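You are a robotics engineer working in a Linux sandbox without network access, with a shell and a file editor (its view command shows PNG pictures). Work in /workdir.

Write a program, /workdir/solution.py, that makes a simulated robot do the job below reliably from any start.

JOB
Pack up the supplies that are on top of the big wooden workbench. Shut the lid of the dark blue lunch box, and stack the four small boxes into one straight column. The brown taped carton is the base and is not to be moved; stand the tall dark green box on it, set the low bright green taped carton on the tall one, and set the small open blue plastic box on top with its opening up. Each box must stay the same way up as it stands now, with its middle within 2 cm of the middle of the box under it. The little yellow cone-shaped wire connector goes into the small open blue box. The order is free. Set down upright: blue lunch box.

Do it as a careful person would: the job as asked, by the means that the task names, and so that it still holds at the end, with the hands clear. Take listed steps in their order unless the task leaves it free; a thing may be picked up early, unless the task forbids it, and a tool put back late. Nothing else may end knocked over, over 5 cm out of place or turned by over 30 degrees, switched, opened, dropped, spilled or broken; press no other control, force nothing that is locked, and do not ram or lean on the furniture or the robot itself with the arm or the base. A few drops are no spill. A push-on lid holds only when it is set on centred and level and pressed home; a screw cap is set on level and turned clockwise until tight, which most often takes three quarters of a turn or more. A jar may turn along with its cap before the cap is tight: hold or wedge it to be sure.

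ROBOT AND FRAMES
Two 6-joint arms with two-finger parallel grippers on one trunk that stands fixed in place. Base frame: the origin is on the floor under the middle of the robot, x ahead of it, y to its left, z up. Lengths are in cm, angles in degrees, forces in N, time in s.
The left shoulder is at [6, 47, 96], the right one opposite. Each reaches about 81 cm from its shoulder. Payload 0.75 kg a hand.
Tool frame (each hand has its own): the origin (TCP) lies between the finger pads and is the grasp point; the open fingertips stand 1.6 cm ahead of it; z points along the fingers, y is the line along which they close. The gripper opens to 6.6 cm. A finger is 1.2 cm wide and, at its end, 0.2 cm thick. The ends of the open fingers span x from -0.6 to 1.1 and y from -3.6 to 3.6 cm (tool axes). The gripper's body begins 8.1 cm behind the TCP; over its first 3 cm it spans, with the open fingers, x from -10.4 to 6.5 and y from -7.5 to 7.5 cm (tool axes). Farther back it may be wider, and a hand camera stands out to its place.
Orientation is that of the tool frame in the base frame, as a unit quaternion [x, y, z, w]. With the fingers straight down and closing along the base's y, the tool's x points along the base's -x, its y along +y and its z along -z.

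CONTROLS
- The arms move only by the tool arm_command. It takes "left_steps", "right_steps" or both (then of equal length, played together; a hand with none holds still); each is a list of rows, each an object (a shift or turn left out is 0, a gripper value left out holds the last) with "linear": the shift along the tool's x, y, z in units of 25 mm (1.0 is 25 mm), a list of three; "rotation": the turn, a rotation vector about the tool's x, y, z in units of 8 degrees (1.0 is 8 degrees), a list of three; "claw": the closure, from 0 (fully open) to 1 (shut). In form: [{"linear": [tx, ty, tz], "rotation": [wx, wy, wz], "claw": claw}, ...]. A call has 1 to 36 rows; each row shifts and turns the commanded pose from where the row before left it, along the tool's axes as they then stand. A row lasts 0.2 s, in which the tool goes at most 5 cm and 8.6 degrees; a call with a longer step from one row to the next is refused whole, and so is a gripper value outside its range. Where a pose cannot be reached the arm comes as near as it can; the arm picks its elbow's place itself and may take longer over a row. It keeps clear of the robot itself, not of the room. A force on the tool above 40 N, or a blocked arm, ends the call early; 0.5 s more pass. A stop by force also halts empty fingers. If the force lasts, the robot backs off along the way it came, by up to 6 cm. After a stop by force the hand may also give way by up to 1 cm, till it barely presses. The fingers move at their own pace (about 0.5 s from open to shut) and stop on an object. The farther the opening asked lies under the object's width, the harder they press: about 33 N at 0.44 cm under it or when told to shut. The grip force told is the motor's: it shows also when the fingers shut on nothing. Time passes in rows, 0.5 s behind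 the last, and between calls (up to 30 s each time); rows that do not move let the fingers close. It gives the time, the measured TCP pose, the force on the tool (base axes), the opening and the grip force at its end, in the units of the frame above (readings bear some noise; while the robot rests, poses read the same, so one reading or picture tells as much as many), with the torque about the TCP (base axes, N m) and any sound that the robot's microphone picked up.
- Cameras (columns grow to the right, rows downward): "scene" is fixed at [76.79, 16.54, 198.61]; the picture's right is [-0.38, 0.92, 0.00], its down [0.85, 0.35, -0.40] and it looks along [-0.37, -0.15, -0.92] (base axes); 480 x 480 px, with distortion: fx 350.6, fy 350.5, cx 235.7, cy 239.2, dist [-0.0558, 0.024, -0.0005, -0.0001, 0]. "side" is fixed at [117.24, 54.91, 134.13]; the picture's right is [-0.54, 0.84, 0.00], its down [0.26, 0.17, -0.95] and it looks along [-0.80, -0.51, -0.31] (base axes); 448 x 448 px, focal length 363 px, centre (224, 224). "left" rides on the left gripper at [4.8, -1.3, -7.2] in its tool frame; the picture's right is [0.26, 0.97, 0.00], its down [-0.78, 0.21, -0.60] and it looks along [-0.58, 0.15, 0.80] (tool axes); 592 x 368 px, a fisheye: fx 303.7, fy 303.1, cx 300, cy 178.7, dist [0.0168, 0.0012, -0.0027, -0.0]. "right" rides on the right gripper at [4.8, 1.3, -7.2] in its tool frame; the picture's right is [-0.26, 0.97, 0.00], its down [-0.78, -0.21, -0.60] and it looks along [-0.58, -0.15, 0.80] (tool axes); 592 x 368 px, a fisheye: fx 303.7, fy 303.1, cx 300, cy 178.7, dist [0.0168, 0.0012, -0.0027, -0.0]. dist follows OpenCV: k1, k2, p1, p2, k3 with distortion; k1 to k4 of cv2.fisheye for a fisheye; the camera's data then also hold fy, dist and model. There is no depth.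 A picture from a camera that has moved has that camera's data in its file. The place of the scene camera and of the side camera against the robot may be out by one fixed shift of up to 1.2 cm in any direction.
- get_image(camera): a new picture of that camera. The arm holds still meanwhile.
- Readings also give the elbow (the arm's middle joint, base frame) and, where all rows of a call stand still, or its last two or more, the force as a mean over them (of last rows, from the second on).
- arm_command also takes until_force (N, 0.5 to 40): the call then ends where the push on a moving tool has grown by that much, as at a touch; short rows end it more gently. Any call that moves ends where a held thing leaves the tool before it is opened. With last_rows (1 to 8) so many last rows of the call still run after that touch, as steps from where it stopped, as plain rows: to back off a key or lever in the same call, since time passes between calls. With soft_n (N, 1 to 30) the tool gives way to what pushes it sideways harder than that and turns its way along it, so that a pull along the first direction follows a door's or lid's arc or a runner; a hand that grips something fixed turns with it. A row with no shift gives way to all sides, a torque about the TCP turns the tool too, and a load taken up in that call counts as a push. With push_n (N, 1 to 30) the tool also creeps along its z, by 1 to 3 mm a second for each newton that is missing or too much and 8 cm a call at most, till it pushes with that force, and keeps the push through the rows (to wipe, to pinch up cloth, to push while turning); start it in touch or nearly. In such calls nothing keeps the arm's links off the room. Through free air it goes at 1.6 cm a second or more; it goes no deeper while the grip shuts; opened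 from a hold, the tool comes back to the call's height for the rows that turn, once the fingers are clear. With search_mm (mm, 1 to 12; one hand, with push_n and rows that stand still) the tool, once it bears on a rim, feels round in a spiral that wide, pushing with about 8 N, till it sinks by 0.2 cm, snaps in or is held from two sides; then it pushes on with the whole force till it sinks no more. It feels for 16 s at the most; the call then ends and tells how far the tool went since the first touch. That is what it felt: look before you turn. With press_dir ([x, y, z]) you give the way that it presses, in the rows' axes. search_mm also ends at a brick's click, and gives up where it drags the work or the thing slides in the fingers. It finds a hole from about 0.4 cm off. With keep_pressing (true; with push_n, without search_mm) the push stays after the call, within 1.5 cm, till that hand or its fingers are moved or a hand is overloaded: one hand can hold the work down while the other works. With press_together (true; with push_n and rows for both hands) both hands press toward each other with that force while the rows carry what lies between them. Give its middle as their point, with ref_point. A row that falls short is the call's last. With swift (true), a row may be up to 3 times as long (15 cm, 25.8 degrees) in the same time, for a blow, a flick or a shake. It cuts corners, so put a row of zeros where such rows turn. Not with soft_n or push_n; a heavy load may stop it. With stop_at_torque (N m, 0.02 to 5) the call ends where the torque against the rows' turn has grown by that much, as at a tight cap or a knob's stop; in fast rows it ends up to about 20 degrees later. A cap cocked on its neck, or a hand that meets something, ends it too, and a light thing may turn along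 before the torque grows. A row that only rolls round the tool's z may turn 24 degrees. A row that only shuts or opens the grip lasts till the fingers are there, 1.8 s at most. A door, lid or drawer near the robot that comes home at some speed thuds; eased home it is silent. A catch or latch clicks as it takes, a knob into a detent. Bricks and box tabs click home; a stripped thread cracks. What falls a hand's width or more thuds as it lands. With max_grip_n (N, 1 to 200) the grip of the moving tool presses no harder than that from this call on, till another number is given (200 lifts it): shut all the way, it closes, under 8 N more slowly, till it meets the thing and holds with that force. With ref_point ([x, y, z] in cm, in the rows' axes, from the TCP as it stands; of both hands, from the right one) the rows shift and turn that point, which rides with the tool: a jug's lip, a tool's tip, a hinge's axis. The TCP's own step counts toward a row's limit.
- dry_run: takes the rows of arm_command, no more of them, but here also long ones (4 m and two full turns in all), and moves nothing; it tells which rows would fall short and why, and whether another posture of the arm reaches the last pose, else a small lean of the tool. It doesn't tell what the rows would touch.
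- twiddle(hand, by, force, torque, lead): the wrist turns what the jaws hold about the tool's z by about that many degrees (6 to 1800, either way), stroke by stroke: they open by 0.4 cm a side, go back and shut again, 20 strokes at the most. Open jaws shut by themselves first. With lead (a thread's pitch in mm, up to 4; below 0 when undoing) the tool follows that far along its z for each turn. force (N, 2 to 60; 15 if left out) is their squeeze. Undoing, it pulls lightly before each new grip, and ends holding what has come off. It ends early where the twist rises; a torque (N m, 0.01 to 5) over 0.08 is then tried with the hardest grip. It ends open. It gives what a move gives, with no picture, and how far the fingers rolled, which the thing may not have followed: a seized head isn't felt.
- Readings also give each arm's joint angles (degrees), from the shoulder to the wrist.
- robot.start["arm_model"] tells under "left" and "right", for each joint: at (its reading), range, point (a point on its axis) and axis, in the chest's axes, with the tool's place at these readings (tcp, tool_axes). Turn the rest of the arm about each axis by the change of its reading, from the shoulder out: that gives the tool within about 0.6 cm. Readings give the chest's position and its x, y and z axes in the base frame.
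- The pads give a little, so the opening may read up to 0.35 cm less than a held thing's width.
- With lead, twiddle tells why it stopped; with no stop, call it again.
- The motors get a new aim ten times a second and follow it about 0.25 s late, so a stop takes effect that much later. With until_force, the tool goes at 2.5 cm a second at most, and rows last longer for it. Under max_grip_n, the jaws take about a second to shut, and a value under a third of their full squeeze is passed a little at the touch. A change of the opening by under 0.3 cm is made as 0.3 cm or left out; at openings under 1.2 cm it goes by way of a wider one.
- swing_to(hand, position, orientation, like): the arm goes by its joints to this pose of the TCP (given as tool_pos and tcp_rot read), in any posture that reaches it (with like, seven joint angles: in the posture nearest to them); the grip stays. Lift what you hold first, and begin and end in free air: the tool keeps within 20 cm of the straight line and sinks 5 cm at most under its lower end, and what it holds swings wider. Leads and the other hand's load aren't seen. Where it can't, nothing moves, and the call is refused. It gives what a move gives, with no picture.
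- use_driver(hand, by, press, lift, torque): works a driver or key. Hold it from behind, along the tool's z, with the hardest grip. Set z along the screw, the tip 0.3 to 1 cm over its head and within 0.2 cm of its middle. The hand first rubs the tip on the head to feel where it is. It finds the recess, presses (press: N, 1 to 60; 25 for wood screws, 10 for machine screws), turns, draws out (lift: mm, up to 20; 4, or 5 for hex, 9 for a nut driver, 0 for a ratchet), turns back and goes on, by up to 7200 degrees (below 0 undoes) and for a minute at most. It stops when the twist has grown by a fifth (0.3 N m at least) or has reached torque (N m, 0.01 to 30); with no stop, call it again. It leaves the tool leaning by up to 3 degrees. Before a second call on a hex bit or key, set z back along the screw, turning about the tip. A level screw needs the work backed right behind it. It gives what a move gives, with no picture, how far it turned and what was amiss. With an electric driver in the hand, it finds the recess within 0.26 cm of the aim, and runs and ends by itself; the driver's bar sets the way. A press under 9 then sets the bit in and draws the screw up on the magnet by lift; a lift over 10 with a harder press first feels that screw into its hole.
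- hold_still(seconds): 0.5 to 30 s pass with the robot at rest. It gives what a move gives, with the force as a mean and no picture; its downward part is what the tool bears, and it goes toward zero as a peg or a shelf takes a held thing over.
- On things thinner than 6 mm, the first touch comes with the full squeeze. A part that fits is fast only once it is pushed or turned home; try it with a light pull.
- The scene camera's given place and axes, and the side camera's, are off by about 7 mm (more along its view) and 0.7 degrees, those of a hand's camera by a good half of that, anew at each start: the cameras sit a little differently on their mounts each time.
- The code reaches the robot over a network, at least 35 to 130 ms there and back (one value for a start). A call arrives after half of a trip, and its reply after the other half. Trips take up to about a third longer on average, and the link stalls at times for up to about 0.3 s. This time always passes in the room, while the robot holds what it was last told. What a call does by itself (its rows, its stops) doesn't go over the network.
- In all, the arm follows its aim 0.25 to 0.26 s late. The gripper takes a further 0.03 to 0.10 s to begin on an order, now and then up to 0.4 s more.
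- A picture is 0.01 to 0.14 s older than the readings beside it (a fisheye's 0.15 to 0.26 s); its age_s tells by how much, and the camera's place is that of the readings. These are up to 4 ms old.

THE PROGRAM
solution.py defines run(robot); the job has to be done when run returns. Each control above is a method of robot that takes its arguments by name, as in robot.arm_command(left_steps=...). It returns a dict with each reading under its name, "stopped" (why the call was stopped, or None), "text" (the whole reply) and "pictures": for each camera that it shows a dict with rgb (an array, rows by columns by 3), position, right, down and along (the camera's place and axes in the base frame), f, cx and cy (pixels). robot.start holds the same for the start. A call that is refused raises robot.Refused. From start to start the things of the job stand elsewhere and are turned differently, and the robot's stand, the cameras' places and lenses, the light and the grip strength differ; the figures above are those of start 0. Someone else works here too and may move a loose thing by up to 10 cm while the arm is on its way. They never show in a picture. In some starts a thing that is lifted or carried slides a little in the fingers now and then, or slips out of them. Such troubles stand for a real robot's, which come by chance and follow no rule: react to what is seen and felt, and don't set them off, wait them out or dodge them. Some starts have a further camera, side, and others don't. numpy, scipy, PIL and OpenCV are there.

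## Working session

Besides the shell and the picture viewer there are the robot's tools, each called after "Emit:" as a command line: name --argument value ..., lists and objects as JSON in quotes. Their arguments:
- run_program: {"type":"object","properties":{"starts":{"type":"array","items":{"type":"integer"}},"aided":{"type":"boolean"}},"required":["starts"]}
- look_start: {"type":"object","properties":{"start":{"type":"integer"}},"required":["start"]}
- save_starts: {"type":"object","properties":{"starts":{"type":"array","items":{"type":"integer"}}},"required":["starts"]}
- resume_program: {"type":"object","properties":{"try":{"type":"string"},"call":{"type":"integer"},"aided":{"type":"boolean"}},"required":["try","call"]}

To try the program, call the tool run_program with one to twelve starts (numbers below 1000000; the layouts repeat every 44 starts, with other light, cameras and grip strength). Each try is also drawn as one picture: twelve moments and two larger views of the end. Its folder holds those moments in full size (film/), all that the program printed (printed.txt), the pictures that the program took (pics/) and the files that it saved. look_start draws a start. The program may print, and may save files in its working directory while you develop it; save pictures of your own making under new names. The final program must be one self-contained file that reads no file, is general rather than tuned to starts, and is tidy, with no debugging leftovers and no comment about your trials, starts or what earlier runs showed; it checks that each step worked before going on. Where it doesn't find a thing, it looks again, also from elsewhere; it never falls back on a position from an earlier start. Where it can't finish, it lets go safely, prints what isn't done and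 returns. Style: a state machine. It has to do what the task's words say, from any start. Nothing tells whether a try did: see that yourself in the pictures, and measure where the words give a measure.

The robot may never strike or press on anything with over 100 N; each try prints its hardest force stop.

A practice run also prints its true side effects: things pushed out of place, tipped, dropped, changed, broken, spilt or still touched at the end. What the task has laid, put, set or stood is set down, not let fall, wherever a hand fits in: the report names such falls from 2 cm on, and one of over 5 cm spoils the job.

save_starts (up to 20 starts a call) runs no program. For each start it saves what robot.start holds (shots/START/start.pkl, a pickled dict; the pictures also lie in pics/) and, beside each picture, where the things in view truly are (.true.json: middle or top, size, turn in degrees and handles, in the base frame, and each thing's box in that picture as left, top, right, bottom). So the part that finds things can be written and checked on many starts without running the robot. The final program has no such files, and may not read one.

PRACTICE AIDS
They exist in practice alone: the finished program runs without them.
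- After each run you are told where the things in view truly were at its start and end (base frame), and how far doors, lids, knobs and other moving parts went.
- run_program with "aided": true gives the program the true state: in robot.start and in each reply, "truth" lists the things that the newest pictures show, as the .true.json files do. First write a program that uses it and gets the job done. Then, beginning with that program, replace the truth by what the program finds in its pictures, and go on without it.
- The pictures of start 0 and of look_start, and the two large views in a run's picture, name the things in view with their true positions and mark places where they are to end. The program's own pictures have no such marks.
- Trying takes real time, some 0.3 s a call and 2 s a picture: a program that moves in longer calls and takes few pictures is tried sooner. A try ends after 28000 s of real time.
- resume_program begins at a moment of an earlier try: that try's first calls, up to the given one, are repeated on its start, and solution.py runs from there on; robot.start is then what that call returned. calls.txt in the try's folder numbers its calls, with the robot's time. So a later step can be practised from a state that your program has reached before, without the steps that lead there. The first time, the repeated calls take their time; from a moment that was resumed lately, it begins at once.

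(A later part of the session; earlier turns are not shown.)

```bash
cd /workdir/dev; wc -l parts/*.py; cat parts/10_head.py parts/40_arm.py
```

```text
   116 parts/10_head.py
    15 parts/15_paint.py
   149 parts/20_shapes.py
   294 parts/30_view.py
   331 parts/40_arm.py
   111 parts/50_world.py
   191 parts/55_eyes.py
   374 parts/60_plan.py
   143 parts/65_route.py
   254 parts/70_skills.py
   160 parts/80_job.py
  2138 total
"""Shut the lunch box, put the wire connector into the open box and stack the four boxes.

The scene camera gives the layout. A hand's own camera lines its fingers up with what it grips,
and the other hand's camera watches each box on to the column. Boxes that the stacking arm
cannot reach are passed to it by way of the bench.

Lengths are in cm, angles in degrees, forces in N. A pose is a 4 x 4 matrix in the base frame.
"""
import contextlib
import copy
import itertools
from collections import Counter
from dataclasses import dataclass
from enum import Enum, IntEnum, auto

import cv2
import numpy as np
from scipy.linalg import block_diag
from scipy.spatial.transform import Rotation

BENCH = 90.0
WORK_AREA = ((40.0, 82.0), (-64.0, 66.0))
CLUTTER_X = 77.0
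X, Y, Z = np.eye(3)
RANDOM = np.random.default_rng(0)


class Trouble(Exception):
    """A step did not work out."""


class Stopped(Trouble):
    """The robot ended a move early."""


# ---------------------------------------------------------------------------------- geometry

def turn(axis, degrees):
    """Rotation matrices about axis 0, 1 or 2."""
    angle = np.radians(np.asarray(degrees, float))
    i, j = (axis + 1) % 3, (axis + 2) % 3
    matrix = np.zeros(angle.shape + (3, 3))
    matrix[..., axis, axis] = 1
    matrix[..., i, i] = matrix[..., j, j] = np.cos(angle)
    matrix[..., j, i], matrix[..., i, j] = np.sin(angle), -np.sin(angle)
    return matrix


def pose_of(position=(0, 0, 0), axes=np.eye(3)):
    position = np.asarray(position, float)
    pose = np.zeros(np.broadcast_shapes(position.shape[:-1], axes.shape[:-2]) + (4, 4))
    pose[..., :3, :3], pose[..., :3, 3], pose[..., 3, 3] = axes, position, 1
    return pose


def inverse(pose):
    axes = np.swapaxes(pose[..., :3, :3], -1, -2)
    return pose_of(-(axes @ pose[..., :3, 3:])[..., 0], axes)


def carry(pose, points):
    """Points given in a pose's frame, in the frame around it."""
    return points @ np.swapaxes(pose[..., :3, :3], -1, -2) + pose[..., None, :3, 3]


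def shifted(pose, shift):
    return pose_of(shift) @ pose


def twist(values, pivot):
    """The motion by a shift and a rotation vector (six values) about a pivot."""
    axes = Rotation.from_rotvec(values[..., 3:].reshape(-1, 3), degrees=True).as_matrix()
    axes = axes.reshape(values.shape[:-1] + (3, 3))
    return pose_of(values[..., :3] + pivot - axes @ pivot, axes)


def between(start, end):
    """The shift and the rotation vector, in base axes, from one pose to another."""
    turned = Rotation.from_matrix(end[:3, :3] @ start[:3, :3].T).as_rotvec(degrees=True)
    return np.r_[end[:3, 3] - start[:3, 3], turned]


def wrap(angle, period=360):
    return (angle + period / 2) % period - period / 2


def heading(vector):
    return np.degrees(np.arctan2(vector[..., 1], vector[..., 0]))


def lean(pose):
    return np.degrees(np.arccos(np.clip(pose[..., 2, 2], -1, 1)))


def norm(vectors):
    return np.sqrt((np.asarray(vectors) ** 2).sum(-1))


def grid(*ranges):
    return np.stack(np.meshgrid(*ranges, indexing="ij"), -1).reshape(-1, len(ranges))


def cells(length, spacing):
    """The middles of equal cells that fill a length centred on zero."""
    count = max(1, round(length / spacing))
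    return (np.arange(count) + 0.5) * length / count - length / 2


def resampled(rows, places, new_places):
    return np.transpose([np.interp(new_places, places, column) for column in rows.T])


def ramp(values, zero, one):
    return np.clip((values - zero) / (one - zero), 0, 1)


# -------------------------------------------------------------------------------------- arms

UPPER_ARM, FOREARM, HAND, ELBOW_BEND = 30.594, 30.0, 20.0, 11.31
JOINT_LIMITS = np.array([[-130, -90, 26, -168, -100, -168], [130, 66, 166, 168, 122, 168]])
COMPLIANCE = np.array([0.19, 0.19, 0.15, 0.35, 0.35, 0.35])  # degrees per N m
DEAD_ZONE = 10.0  # of the wrist's bend, where its two rolling joints line up
STRENGTH = 2.2  # the greatest burden that a shoulder can raise
WIDE_OPEN, RELEASE_OPENING = 6.6, 2.6
FINGERTIP = np.array([0.3, 0, 1.6])
REST = {"linear": [0, 0, 0]}


def links(joints):
    """The elbow, the wrist and the tool's pose, counted from the shoulder."""
    q = np.moveaxis(joints, -1, 0)
    swing = turn(2, q[0])
    elbow = (swing @ turn(1, q[1] + ELBOW_BEND))[..., 2] * UPPER_ARM
    forearm = swing @ turn(1, q[1] + q[2])
    wrist = elbow + forearm[..., 2] * FOREARM
    axes = forearm @ turn(2, q[3]) @ turn(1, q[4]) @ turn(2, q[5])
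    return elbow, wrist, pose_of(wrist + axes[..., 2] * HAND, axes)


def joints_for(tool):
    """The inverse of links, with the forearm rolled by under 90 degrees; NaN out of reach."""
    wrist = tool[..., :3, 3] - tool[..., :3, 2] * HAND
    span = np.where(norm(wrist) < UPPER_ARM + FOREARM, np.maximum(norm(wrist), 1), np.nan)
    slope = np.degrees(np.arctan2(norm(wrist[..., :2]), wrist[..., 2]))
    upper, lower = (np.degrees(np.arccos(np.clip((a * a + span * span - b * b) / (2 * a * span), -1, 1)))
                    for a, b in ((UPPER_ARM, FOREARM), (FOREARM, UPPER_ARM)))
    rest = np.swapaxes(turn(2, heading(wrist)) @ turn(1, slope + lower), -1, -2) @ tool[..., :3, :3]
    way = np.where(rest[..., 0, 2] < 0, -1, 1)[..., None]
    return np.stack([heading(wrist), slope - upper - ELBOW_BEND, upper + lower + ELBOW_BEND,
                     heading(way * rest[..., :, 2]), way[..., 0] * lean(rest),
                     heading(way * rest[..., 2, :] * [-1, 1, 1])], -1)


def flipped(joints):
    """The other posture of the wrist for the same pose."""
    return wrap(joints * [1, 1, 1, 1, -1, 1] + [0, 0, 0, 180, 0, 180])


def allowed(joints):
    return ((joints > JOINT_LIMITS[0]) & (joints < JOINT_LIMITS[1])).all(-1)


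def burden(joints, weight):
    """What the arm and a load in kg weigh about the shoulder; a level upper arm alone gives 1."""
    upper, lower = np.sin(np.radians([joints[..., 1] + ELBOW_BEND, joints[..., 1] + joints[..., 2]]))
    return upper + 0.6 * lower + weight * norm(links(joints)[2][..., :2, 3]) / 30


def jacobian(joints):
    """The tool's shift and turn for a degree of each joint."""
    tools = links(joints + np.r_[np.zeros((1, 6)), 0.01 * np.eye(6)])[2]
    return np.transpose([between(tools[0], tool) for tool in tools[1:]]) / 0.01


def joints_near(joints, tool, stiffness):
    """Joints near the given ones that put the TCP at the tool's place, turned nearly like it."""
    weights = np.array([30, 30, 30, 1, 1, 1])
    moved = joints.copy()
    for _ in range(3):
        slopes = np.r_[jacobian(moved) * weights[:, None], stiffness * np.eye(6)]
        misses = np.r_[between(links(moved)[2], tool) * weights, stiffness * (joints - moved)]
        moved = moved + np.clip(np.linalg.lstsq(slopes, misses, rcond=None)[0], -10, 10)
    return moved


def hand_balls(opening):
    """The hand's outline in the tool frame, as balls (x, y, z, radius); the fingers come first."""
    fingers = [(0.3 - 0.07 * min(depth, 3) + across * (0.5 + 0.29 * depth),
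                side * (opening / 2 + 0.16 + 0.41 * depth), 1.6 - depth, 0)
               for depth in (0, 1.5, 3, 4.5, 6, 7.5) for across in (-1, 1) for side in (-1, 1)]
    rail = [(0, y, -10, 2.6) for y in np.linspace(-5.5, 5.5, 5)]
    cameras = [(4.7, y, -8.2, 1.8) for y in (-1.5, 1.5)] + [(-9, 0, -12, 3.5)]
    return np.array(fingers + rail + cameras + [(4, 0, -11, 2.6), (-1, 0, -14, 3.5), (0, 0, -19, 4.5)])


def finger_edges(opening, steps):
    """Points along the four edges of each finger, from its tip: by step, edge and finger."""
    outer = hand_balls(opening)[:24, :3].reshape(6, 2, 2, 3)
    corners = np.concatenate([outer, outer * [1, 0, 1] + np.sign(outer) * Y * opening / 2], 1)
    return np.linspace(corners[0], corners[-1], steps)


def carry_balls(pose, balls):
    middles = carry(pose, balls[:, :3])
    return np.concatenate([middles, np.broadcast_to(balls[:, 3:], middles.shape[:-1] + (1,))], -1)


class Arm:
    """One arm: where its hand truly is, and how to make its soft joints go where they should.

    The true pose is that of the joints as read plus `error` (six joint offsets and a shift),
    which is learnt from the hand's camera.
    """

    ERROR_AT_START = np.diag([0.6, 0.6, 0.8, 2.5, 2.0, 2.5, 2.0, 2.0, 0.7]) ** 2
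    ERROR_PER_MOVE = np.diag([0.2, 0.2, 0.3, 0.8, 0.8, 0.8, 0.3, 0.3, 0.3]) ** 2

    def __init__(self, robot, side):
        self.robot, self.side = robot, side
        self.outward = 1 if side == "left" else -1
        self.shoulder = np.array([6.0, 47.0 * self.outward, 96.0])
        self.signs = np.where([1, 0, 0, 1, 0, 1], -self.outward, 1)
        self.home = np.array([10.0 * self.outward, -25, 85, 0, 100, 0])
        self.error, self.error_doubt = np.zeros(9), self.ERROR_AT_START
        self.extra_lag, self.stretched = np.zeros((2, 6)), 62.0
        self.load = self.grip = None
        self.clicks = 0
        self.read(robot.start)
        self.aim = self.joints_at_look = self.joints
        self.aim_known = False
        self.mount = inverse(self.pose) @ camera_pose(robot.start["pictures"][side])

    def read(self, reply):
        axes = Rotation.from_quat(reply[f"{self.side}_tcp_rot"]).as_matrix()
        self.joints = np.delete(reply[f"{self.side}_joint angles"], 2) * self.signs
        self.joints = joints_near(self.joints, pose_of(reply[f"{self.side}_tool_pos"] - self.shoulder, axes), 0.5)
        self.opening = reply[f"{self.side}_gripper_width"]

    @property
    def origin(self):
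        return self.shoulder + self.error[6:]

    @property
    def pose(self):
        return self.pose_at(self.joints)

    @property
    def weight(self):
        return self.load.weight if self.load else 0

    def pose_at(self, joints):
        return shifted(links(joints + self.error[:6])[2], self.origin)

    def joints_at(self, poses):
        return joints_for(shifted(poses, -self.origin)) - self.error[:6]

    def balls_at(self, joints, opening=None):
        """The hand and the forearm in the base frame."""
        elbow, wrist, tool = links(joints + self.error[:6])
        hand = carry_balls(tool, hand_balls(self.opening if opening is None else opening))
        forearm = elbow[..., None, :] + np.linspace(0, 0.85, 6)[:, None] * (wrist - elbow)[..., None, :]
        forearm = np.concatenate([forearm, np.full(forearm.shape[:-1] + (1,), 4.0)], -1)
        return np.concatenate([hand, forearm], -2) + np.r_[self.origin, 0]

    def blocks(self):
        """Blocks around the whole arm, for the other one to keep clear of."""
        elbow, wrist, _ = links(self.joints)
        q = self.joints
        return [(pose_of(self.origin + elbow / 2, turn(2, q[0]) @ turn(1, q[1])), np.array([16, 9, 38])),
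                (pose_of(self.origin + (elbow + wrist) / 2, turn(2, q[0]) @ turn(1, q[1] + q[2])),
                 np.array([9, 9, 38])),
                (self.pose @ pose_of((-2.5, 0, -15.5)), np.array([20, 16, 16])),
                (self.pose @ pose_of((0, 0, -3)), np.array([6, self.opening + 6, 9]))]

    def camera_doubt(self):
        """How far off the hand's pose may be (see Fit), after the way gone since the last look."""
        travel = np.abs(self.joints - self.joints_at_look).max()
        self.error_doubt = self.error_doubt + self.ERROR_PER_MOVE * np.clip(travel / 30, 0.2, 1.5)
        self.joints_at_look = self.joints
        return np.linalg.cholesky(self.error_slopes() @ self.error_doubt @ self.error_slopes().T)

    def error_slopes(self):
        return np.c_[jacobian(self.joints + self.error[:6]), np.eye(6, 3)]

    def correct(self, pose, covariance):
        """Take in a better estimate of the hand's pose."""
        slopes = self.error_slopes()
        before = slopes @ self.error_doubt @ slopes.T
        gain = self.error_doubt @ slopes.T @ np.linalg.inv(before)
        for _ in range(3):
            self.error = self.error + gain @ between(self.pose, pose)
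        self.error_doubt = self.error_doubt - 0.9 * gain @ (before - covariance) @ gain.T

    def forget_error(self):
        self.error, self.error_doubt = np.zeros(9), self.ERROR_AT_START

    def lag(self, joints, ways):
        """How far weight and friction keep each joint from its aim after a move that way."""
        lever = burden(joints, self.weight)
        sag = np.array([-0.05, 0.35 + 1.05 * lever, 0.33 + 0.4 * self.weight, 0, 0, 0])
        friction = np.array([0.24, 0.66 + 0.35 * abs(lever), 0.53, 0.35, 0.35, 0.3])
        rising, falling = self.extra_lag
        return sag + (rising + falling) / 2 + ways * ((rising - falling) / 2 - friction)

    def aims_along(self, path):
        """What to command so that the joints follow a path, and the way each one goes last."""
        lag, ways = np.where([0, 1, 1, 0, 0, 0], self.lag(path[0], 0), path[0] - self.aim), np.zeros(6)
        aims = [self.aim]
        for before, after in zip(path[:-1], path[1:]):
            moving = np.abs(after - before) > 0.02
            ways = np.where(moving, np.sign(after - before), ways)
            lag = np.where(moving, self.lag(after, ways), lag)
            aims += [before - lag, after - lag] if len(aims) == 1 else [after - lag]
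        return np.array(aims), ways

    def awkward(self, path):
        """Which steps of a path are better made by the joints than by rows.

        Rows fall short at the wrist's dead point. Where the arm is stretched and the shoulder and
        the elbow turn against each other, their friction reads as a great force and stops them.
        """
        moves, middles = np.diff(path, axis=0), (path[:-1] + path[1:]) / 2
        opposed = (moves[:, 1] * moves[:, 2] < 0) & (middles[:, 2] < self.stretched)
        return opposed | (np.abs(middles[:, 4]) < DEAD_ZONE)

    @staticmethod
    def rows_along(aims, pace):
        """Rows of at most `pace` cm each that start and end gently."""
        tools = links(aims)[2]
        steps = np.max([norm(np.diff(tools[:, :3, 3], axis=0)) / pace,
                        norm(np.diff(aims, axis=0)) / min(1.5 * pace + 1, 5.5),
                        np.abs(np.diff(aims[:, 1:], axis=0).sum(-1)) / 6], axis=0)
        done = np.r_[0, np.cumsum(steps + 1e-6)]
        count = int(np.ceil(done[-1])) + 2
        speeds = np.minimum(1, 0.45 * np.minimum(np.arange(count, 0, -1), np.arange(count) + 1))
        marks = np.r_[0, np.cumsum(speeds)] * done[-1] / speeds.sum()
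        tools = links(resampled(aims, done, marks))[2]
        moves = [between(np.eye(4), move) for move in inverse(tools[:-1]) @ tools[1:]]
        return [{"linear": (move[:3] / 2.5).tolist(), "rotation": (move[3:] / 8).tolist()}
                for move in moves]

    def heed(self, reply):
        """Take in the reply to a move, and raise what went wrong in it."""
        self.read(reply)
        self.clicks += "click" in reply["text"]
        stopped = reply["stopped"] or "out of reach" in reply["text"] and "short of its aim"
        if stopped:
            self.aim, self.aim_known = self.joints, False
        if self.load and not self.load.fills(self.opening):
            lost, self.load = self.load, None
            lost.pose = lost.stood_under(self.pose @ self.grip)
            raise Trouble(f"the {lost.name} slipped out of the fingers")
        if stopped:
            raise Stopped(f"the {self.side} arm stopped: {stopped}")

    def send(self, rows, **options):
        for first in range(0, len(rows), 36):
            self.heed(self.robot.arm_command(**{f"{self.side}_steps": rows[first:first + 36]}, **options))

    def glide(self, aims, pace):
        self.aim = aims[-1]
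        self.send(self.rows_along(aims, pace) + [REST] * 2)

    def swing(self, aim, pace=0.5):
        """Go by the joints, which also settles where the command stands; by rows if that is refused."""
        tool = shifted(links(aim)[2], self.shoulder)
        try:
            reply = self.robot.swing_to(
                hand=self.side, position=tool[:3, 3].tolist(),
                orientation=Rotation.from_matrix(tool[:3, :3]).as_quat().tolist(),
                like=np.insert(aim * self.signs, 2, 0).tolist())
        except self.robot.Refused:
            return self.glide(np.array([self.aim, aim]), pace)
        self.aim, self.aim_known = aim, True
        self.heed(reply)

    def follow(self, path, pace, touching=False):
        """Go along a path of joints, and learn from where they come to rest."""
        if not self.aim_known:
            self.swing(self.joints - self.lag(self.joints, 0))
        aims, ways = self.aims_along(path)
        awkward = self.awkward(np.r_[path[:1], path])
        awkward[0] = awkward[1]
        cuts = np.r_[0, np.flatnonzero(np.diff(awkward)) + 1, len(awkward)]
        for first, last in zip(cuts[:-1], cuts[1:]):
            if not awkward[first]:
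                self.glide(aims[first:last + 1], pace)
                continue
            for index in [*range(first + 1, last, max(int(pace), 1)), last]:
                self.swing(aims[index], pace)
        if awkward[-1]:
            self.send([REST] * 2)
        if not touching:
            miss = (self.joints - path[-1]) * np.where([0, 0, 0, 1, 0, 1], not awkward[-1], 1)
            self.extra_lag += 0.6 * np.clip(miss, -0.8, 0.8) * [ways > 0, ways < 0]
            self.aim_known &= np.abs(miss).max() < 2

    def persist(self, path_from_here, pace, touching=False):
        """Follow a path and go on after a stop, the more often if it may be due to friction."""
        for tries in itertools.count(1):
            try:
                return self.follow(path_from_here(), pace, touching)
            except Stopped:
                self.stretched = min(max(self.stretched, self.joints[2] + 6), 80)
                if tries >= (12 if self.joints[2] < 66 else 3):
                    raise

    def line(self, goals):
        """The joints along the straight ways from pose to pose."""
        path = [self.joints]
        for goal in np.reshape(goals, (-1, 4, 4)):
            begin = self.pose_at(path[-1])
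            move = between(begin, goal)
            count = int(max(norm(move[:3]), norm(move[3:]) / 3)) + 1
            for share in np.arange(1, count + 1) / count:
                pose = shifted(twist(move * share, begin[:3, 3]) @ begin, -self.origin)
                path.append(joints_near(path[-1] + self.error[:6], pose, 0.15) - self.error[:6])
        if not allowed(path[-1]):
            raise Trouble(f"the {self.side} arm cannot reach that far")

    def slide(self, goal, pace=1.0, within=0.3):
        """Go straight to a pose, and make up for what the joints fall short of it."""
        for _ in range(3):
            self.persist(lambda: self.line(goal), pace)
            if norm(between(self.pose, goal)[:3]) < within:
                return
        if norm(between(self.pose, goal)[:3]) > within + 0.7:
            raise Trouble(f"something holds up the {self.side} arm")

    def touch_down(self, goal, farthest=2.0, step=0.4):
        """Sink to a pose and on below it, until something holds the hand up by more than a step."""
        for depth in np.arange(step, farthest + step, step):
            self.persist(lambda: self.line(shifted(goal, -depth * Z)), 0.6, touching=True)
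            if self.pose[2, 3] > goal[2, 3] - depth + step + 0.05:
                return
        raise Trouble(f"the {self.side} hand meets nothing under it")

    def press(self, force):
        """Bear down with about this force, by aiming the soft joints beyond where they are."""
        give = COMPLIANCE * np.degrees(-force / 100) * jacobian(self.joints)[2]
        self.swing(self.joints + give - self.lag(self.joints, np.clip(4 * give, -1, 1)))

    def set_opening(self, opening, **options):
        self.send([{"claw": float(np.clip(1 - opening / WIDE_OPEN, 0, 1))}, REST], **options)
```

```bash
cd /workdir/dev; cat parts/50_world.py parts/55_eyes.py
```

```text
# ------------------------------------------------------------------------------------ things

@dataclass(eq=False)
class Thing:
    name: str
    shape: Shape
    paints: list
    squeeze: float = 0.0
    weight: float = 0.0
    pose: np.ndarray = None

    @property
    def size(self):
        return self.shape.size

    @property
    def middle(self):
        return self.pose[:3, 3]

    def fills(self, opening):
        """Whether fingers that stop at this opening have the thing between them."""
        return self.size[1] - 0.9 < opening < max(self.size[1] + 0.45, 2.6)

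    def stood_under(self, pose, level=BENCH):
        """Its pose when it stands upright on a level under this pose."""
        return pose_of(np.r_[pose[:2, 3], level + self.size[2] / 2], turn(2, heading(pose[:3, 0])))

    def corners(self, pose=None):
        return carry(self.pose if pose is None else pose, grid(*np.outer(self.size, [-0.5, 0.5])))

    def balls(self):
        """Points all over its surface, in its own frame."""
        points = grid(*[np.linspace(-length, length, int(length / 2.4) + 2) / 2 for length in self.size])
        points = points[(np.abs(points) > self.size / 2 - 0.01).any(-1)]
        return np.c_[points, np.zeros(len(points))]


class World:
    """The arms, and the things of the job where they are believed to be."""

    def __init__(self, robot):
        self.arms = [Arm(robot, side) for side in ("left", "right")]
        self.base = Thing("brown carton", taped_carton((11, 7, 6), Paint.BROWN, Paint.BROWN_SIDE, 2.42, 2.75),
                          [Paint.BROWN, Paint.TAPE])
        self.tall_box = Thing("tall dark green box", plain_box((8.5, 6, 15), Paint.GLOSSY_DARK, 0.2),
                              [Paint.DARK], 25, 0.35)
        self.low_box = Thing("bright green carton",
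                             taped_carton((9, 5, 4), Paint.GREEN, Paint.GREEN_SIDE, 2.45, 1.83), [Paint.GREEN], 20, 0.15)
        self.open_box = Thing("open blue box", plain_box((9.5, 5.7, 7), Paint.GLOSSY_BLUE, 0.25, 0.27),
                              [Paint.BLUE], 15, 0.05)
        self.connector = Thing("wire connector", winged_cone(), [Paint.YELLOW], 10)
        self.lunch_box = Thing("lunch box", lunch_box(105), [Paint.NAVY])
        self.boxes = [self.base, self.tall_box, self.low_box, self.open_box]
        self.front = np.inf
        self.lid_angle = 105
        self.latched = self.stowed = False
        self.whim = 0.0  # random cost that makes a choice come out differently after it has failed

    def other(self, arm):
        return self.arms[arm is self.arms[0]]

    def under(self, box):
        return self.boxes[self.boxes.index(box) - 1]

    def offset(self, box):
        """How far a box is from where it belongs on the one under it."""
        support = self.under(box)
        return box.middle - support.middle - Z * (support.size[2] + box.size[2]) / 2

    @property
    def pile(self):
        """The base and the boxes that are somewhere above it."""
        return [self.base] + [box for box in self.boxes[1:] if box in self.placed()
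                              and box.middle[2] > BENCH + box.size[2] / 2 + 2]

    @property
    def column(self):
        """The boxes that stand well on one another, from the base up.

        One that is yet to be built on is held to a closer limit, as it is still easy to set right.
        """
        def stands_well(box):
            limit = 1.15 if box is self.pile[-1] and box is not self.open_box else 1.65
            return box in self.pile and self.base.pose is not None and norm(self.offset(box)) < limit

        return [self.base, *itertools.takewhile(stands_well, self.boxes[1:])]

    def set_lid(self, angle):
        self.lid_angle, self.lunch_box.shape = angle, lunch_box(angle)

    def standing(self):
        """The things that are neither in a hand nor put away."""
        things = [self.lunch_box] + self.boxes + [self.connector] * (not self.stowed)
        return [thing for thing in things if all(arm.load is not thing for arm in self.arms)]

    def placed(self):
        return [thing for thing in self.standing() if thing.pose is not None]

    def blocks(self, *without):
        things = [thing for thing in self.placed() if thing not in without]
        blocks = [(thing.pose, thing.size) for thing in things]
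        if self.lunch_box in things:
            blocks.append((self.lunch_box.pose @ lid_pose(self.lid_angle) @ pose_of(Z * LID_THICKNESS / 2),
                           np.r_[LUNCH_BOX_SIZE[:2] + [1, 0], LID_THICKNESS]))
        return blocks

    def obstacles(self, *without):
        """The blocks, and one more for whatever lies on the bench behind the things of the job."""
        return self.blocks(*without) + [(pose_of((CLUTTER_X + 20, 0, BENCH)), np.array([40, 200, 14]))]


def sound(fit):
    """Whether a fit can be trusted. Blur takes the more colour from a thing the smaller it shows."""
    fill = fit.fill * (1 + 4 / np.sqrt(fit.area + 10))
    return fit.shown > 0.15 and fill > 0.52 and fit.outline > 0.45 and fill * fit.outline > 0.32


def quality(fit):
    return fit.fill * fit.outline


class Eyes:
    """Takes the pictures and keeps the world in step with them."""

    STANDING_DOUBTS = [0.7, 0.7, 0.15, 0.5, 0.5, 4], [1.8, 1.8, 0.3, 1, 1, 12]
    HELD_DOUBTS = [0.8, 0.8, 0.8, 3, 3, 3], [1.8, 0.9, 2.2, 3, 14, 3]  # it slides only along the pads

    def __init__(self, robot, world):
        self.robot, self.world = robot, world
        self.calibrated = set()

    def picture(self, camera):
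        return View(self.robot.get_image(camera=camera)["pictures"][camera], camera)

    def arms_in(self, view):
        """What the arms hide in a view: their balls, grown to close the gaps between them."""
        arms = [arm for arm in self.world.arms if arm.side != view.camera]
        return np.concatenate([arm.balls_at(arm.joints) for arm in arms]) + [0, 0, 0, 1.0]

    def hand_view(self, arm):
        """A picture by the hand's camera, with the fingers masked."""
        view = self.picture(arm.side)
        if arm not in self.calibrated and arm.load is None:
            self.calibrate(arm, view)
        view.pose = arm.pose @ arm.mount
        pixels = view.pixels(carry(inverse(arm.mount), finger_edges(arm.opening, 6))).astype(np.int32)
        for step, side in itertools.product(range(5), range(2)):
            cv2.fillConvexPoly(view.open, cv2.convexHull(np.vstack(pixels[step:step + 2, :, side])), 0)
        view.open = cv2.erode(view.open, np.ones((11, 11)))
        return view

    def calibrate(self, arm, view):
        """Find how the hand's camera sits on its mount from where it shows the fingertips."""
        view.pose = arm.mount
        for attempt in range(10):
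            fit = Fit(view, fingertips(arm.opening), np.eye(4), np.zeros(6),
                      np.diag([0.35, 0.35, 0.35, 0.3, 0.3, 0.3]), arm.mount[:3, 3])
            fit.state = RANDOM.normal(size=6) * min(attempt, 1)
            if fit.polish((14, 10, 6, 4, 3, 3)).outline > 0.9:
                arm.mount = fit.camera
                self.calibrated.add(arm)
                return

    @staticmethod
    def blobs(view, thing, count=3):
        """The places on the bench where a patch of the thing's colour and size shows best."""
        places = grid(*[np.arange(*ends, 0.5) for ends in WORK_AREA], [BENCH + thing.size[2] * 0.7])
        points = carry(inverse(view.pose), places)
        width = thing.size[:2].mean()
        blur = width * view.focal[0] / np.percentile(norm(points), 25) / 4
        match = view.matches[thing.paints].max(0) * view.open
        peaks = cv2.GaussianBlur(match, (0, 0), blur) - cv2.GaussianBlur(match, (0, 0), 2.5 * blur)
        scores = view.sample(peaks, view.pixels(points).reshape(-1, 4, 2)).ravel()
        while count and scores.max() > 0.08:
            best = places[scores.argmax()]
            yield np.r_[best[:2], BENCH + thing.size[2] / 2]
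            scores[norm(places - best) < 0.7 * width + 1] = 0
            count -= 1

    def find(self, view, thing, balls):
        """Search the whole bench for a thing; the fit, or None."""
        spread, fits = 0.12 * thing.size[:2].mean() + 0.2, []
        for place in self.blobs(view, thing):
            fits += [Fit(view, thing.shape, pose_of(place, turn(2, yaw)), [spread, spread, 0, 0, 0, 20],
                         blocks=self.world.blocks(thing), balls=balls).sketch() for yaw in (0, 60, -60)]
            fits = [fit for fit in fits if sound(fit) and fit.shown > 0.4 and fit.outline > 0.5]
            if any(quality(fit) > 0.6 for fit in fits):
                break
        return max(fits, key=quality, default=None)

    def locate(self, view, thing, balls, insist):
        """Look for a thing where it is believed to be, then elsewhere; whether it is accounted for.

        A thing whose place is hidden counts as there, unless we insist on seeing it.
        """
        for doubt in () if thing.pose is None else (0.7, 2.0):
            fit = Fit(view, thing.shape, thing.pose, [doubt, doubt, 0, 0, 0, 7 * doubt],
                      blocks=self.world.blocks(thing), balls=balls).judge()
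            if fit.shown < 0.5 and not insist:
                return True
            fit = fit.sketch()
            if sound(fit):
                if doubt * norm(fit.state) > 1.1:
                    thing.pose = fit.pose
                return True
        fit = self.find(view, thing, balls)
        if fit:
            thing.pose = fit.pose
        return fit is not None

    def read_lid(self, view, balls):
        """Tell from the lunch box's outline how far its lid stands open."""
        box, scores = self.world.lunch_box, {}
        for angle in (0, 80, 105):
            fit = Fit(view, lunch_box(angle), box.pose, [1, 1, 0, 0, 0, 5],
                      blocks=self.world.blocks(box), balls=balls).sketch()
            scores[angle] = quality(fit) * fit.fill ** 2 * fit.area
        self.world.set_lid(max(scores, key=scores.get))

    def survey(self, view, things, insist=False):
        """Bring the places of these things up to date; those that are missing."""
        world, balls = self.world, self.arms_in(view)
        if world.lunch_box in things and world.lunch_box.pose is not None and not world.latched:
            self.read_lid(view, balls)
        things = sorted(things, key=lambda thing: 0 if thing.pose is None else -thing.middle[2])
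        missing = [thing for thing in things
                   if thing not in world.pile[:-1] and not self.locate(view, thing, balls, insist)]
        corners = [thing.corners() for thing in things if thing not in missing]
        world.front = min([world.front] + [points[:, 0].min() - 0.5 for points in corners])
        return missing

    def spilt(self, view):
        """Whether the connector, let go in the open box, shows beside it rather than in it."""
        box, connector = self.world.open_box, self.world.connector
        mouth = grid(*[cells(length - 1, 0.2) for length in box.size[:2]], [box.size[2] / 2])
        pixels = view.pixels(carry(inverse(view.pose) @ box.pose, mouth))
        red, green, blue = view.sample(view.rgb, pixels[None])[0].T
        if ((blue < 0.85 * green - 2) & (red < 90)).sum() > 3:
            return False
        fit = self.find(view, connector, self.arms_in(view))
        if fit is None or norm(fit.pose[:3, 3] - box.middle) > 20:
            return False
        connector.pose = fit.pose
        return True

    def sight(self, arm, thing):
        """Fit a thing in the hand camera's picture and learn from it where the hand truly is."""
        view, camera_doubt = self.hand_view(arm), arm.camera_doubt()
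        blocks = self.world.blocks(thing) + [(hand.pose @ hand.grip, hand.load.size)
                                             for hand in self.world.arms if hand.load]

        def fit_of(shape, turn_doubt=1):
            return Fit(view, shape, thing.pose, [0.1, 0.1, 0, 0, 0, turn_doubt], camera_doubt,
                       arm.pose[:3, 3], blocks, self.arms_in(view)).solve()

        fit = fit_of(thing.shape)
        if thing is self.world.connector and fit.outline < 0.75:
            lying = {yaw: fit_of(winged_cone(yaw), 15) for yaw in range(0, 360, 45)}
            yaw = max(lying, key=lambda yaw: lying[yaw].merit())
            yaw += heading((inverse(thing.pose) @ lying[yaw].pose)[:3, 0])
            fit = max(fit, fit_of(winged_cone()), fit_of(winged_cone(yaw)), key=Fit.merit)
        if not sound(fit) or norm(fit.state) > 5.5:
            return False
        thing.pose, thing.shape = fit.pose, fit.shape
        arm.correct(fit.camera @ inverse(arm.mount), camera_doubt @ fit.covariance[-6:, -6:] @ camera_doubt.T)
        return True

    def measure(self, view, box, guess):
        """A box's pose by a hand's camera whose place is known, or None.

        The wider doubt is used only where it explains the picture clearly better.
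        """
        doubt, wider_doubt = self.STANDING_DOUBTS if box in self.world.standing() else self.HELD_DOUBTS

        def fit_with(doubt):
            return Fit(view, box.shape, guess, doubt, blocks=self.world.blocks(box),
                       balls=self.arms_in(view)).solve()

        fit = fit_with(doubt)
        if not sound(fit) or fit.outline < 0.88:
            wider = fit_with(wider_doubt)
            if not sound(fit) or wider.merit() > fit.merit() + 0.12:
                fit = wider
        return fit.pose if sound(fit) else None

    def gauge(self, arm, box, believed):
        """Where a box is, by one picture of this hand's camera and by what was believed.

        The picture tells little about distance, so that is mostly kept unless the box has moved.
        """
        view = self.hand_view(arm)
        seen = self.measure(view, box, believed)
        if seen is None:
            raise Trouble(f"the {box.name} does not show where it should be")
        ray = believed[:3, 3] - view.pose[:3, 3]
        along = np.outer(ray, ray) / (ray @ ray)
        miss = between(believed, seen)
        if norm(miss[:3] - along @ miss[:3]) < 1.5 and norm(miss[:3]) < 2.5 and norm(miss[3:]) < 8:
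            miss = np.r_[miss[:3] - 0.65 * along @ miss[:3], 0.35 * miss[3:] + 0.65 * along @ miss[3:]]
        return twist(miss, believed[:3, 3]) @ believed
```

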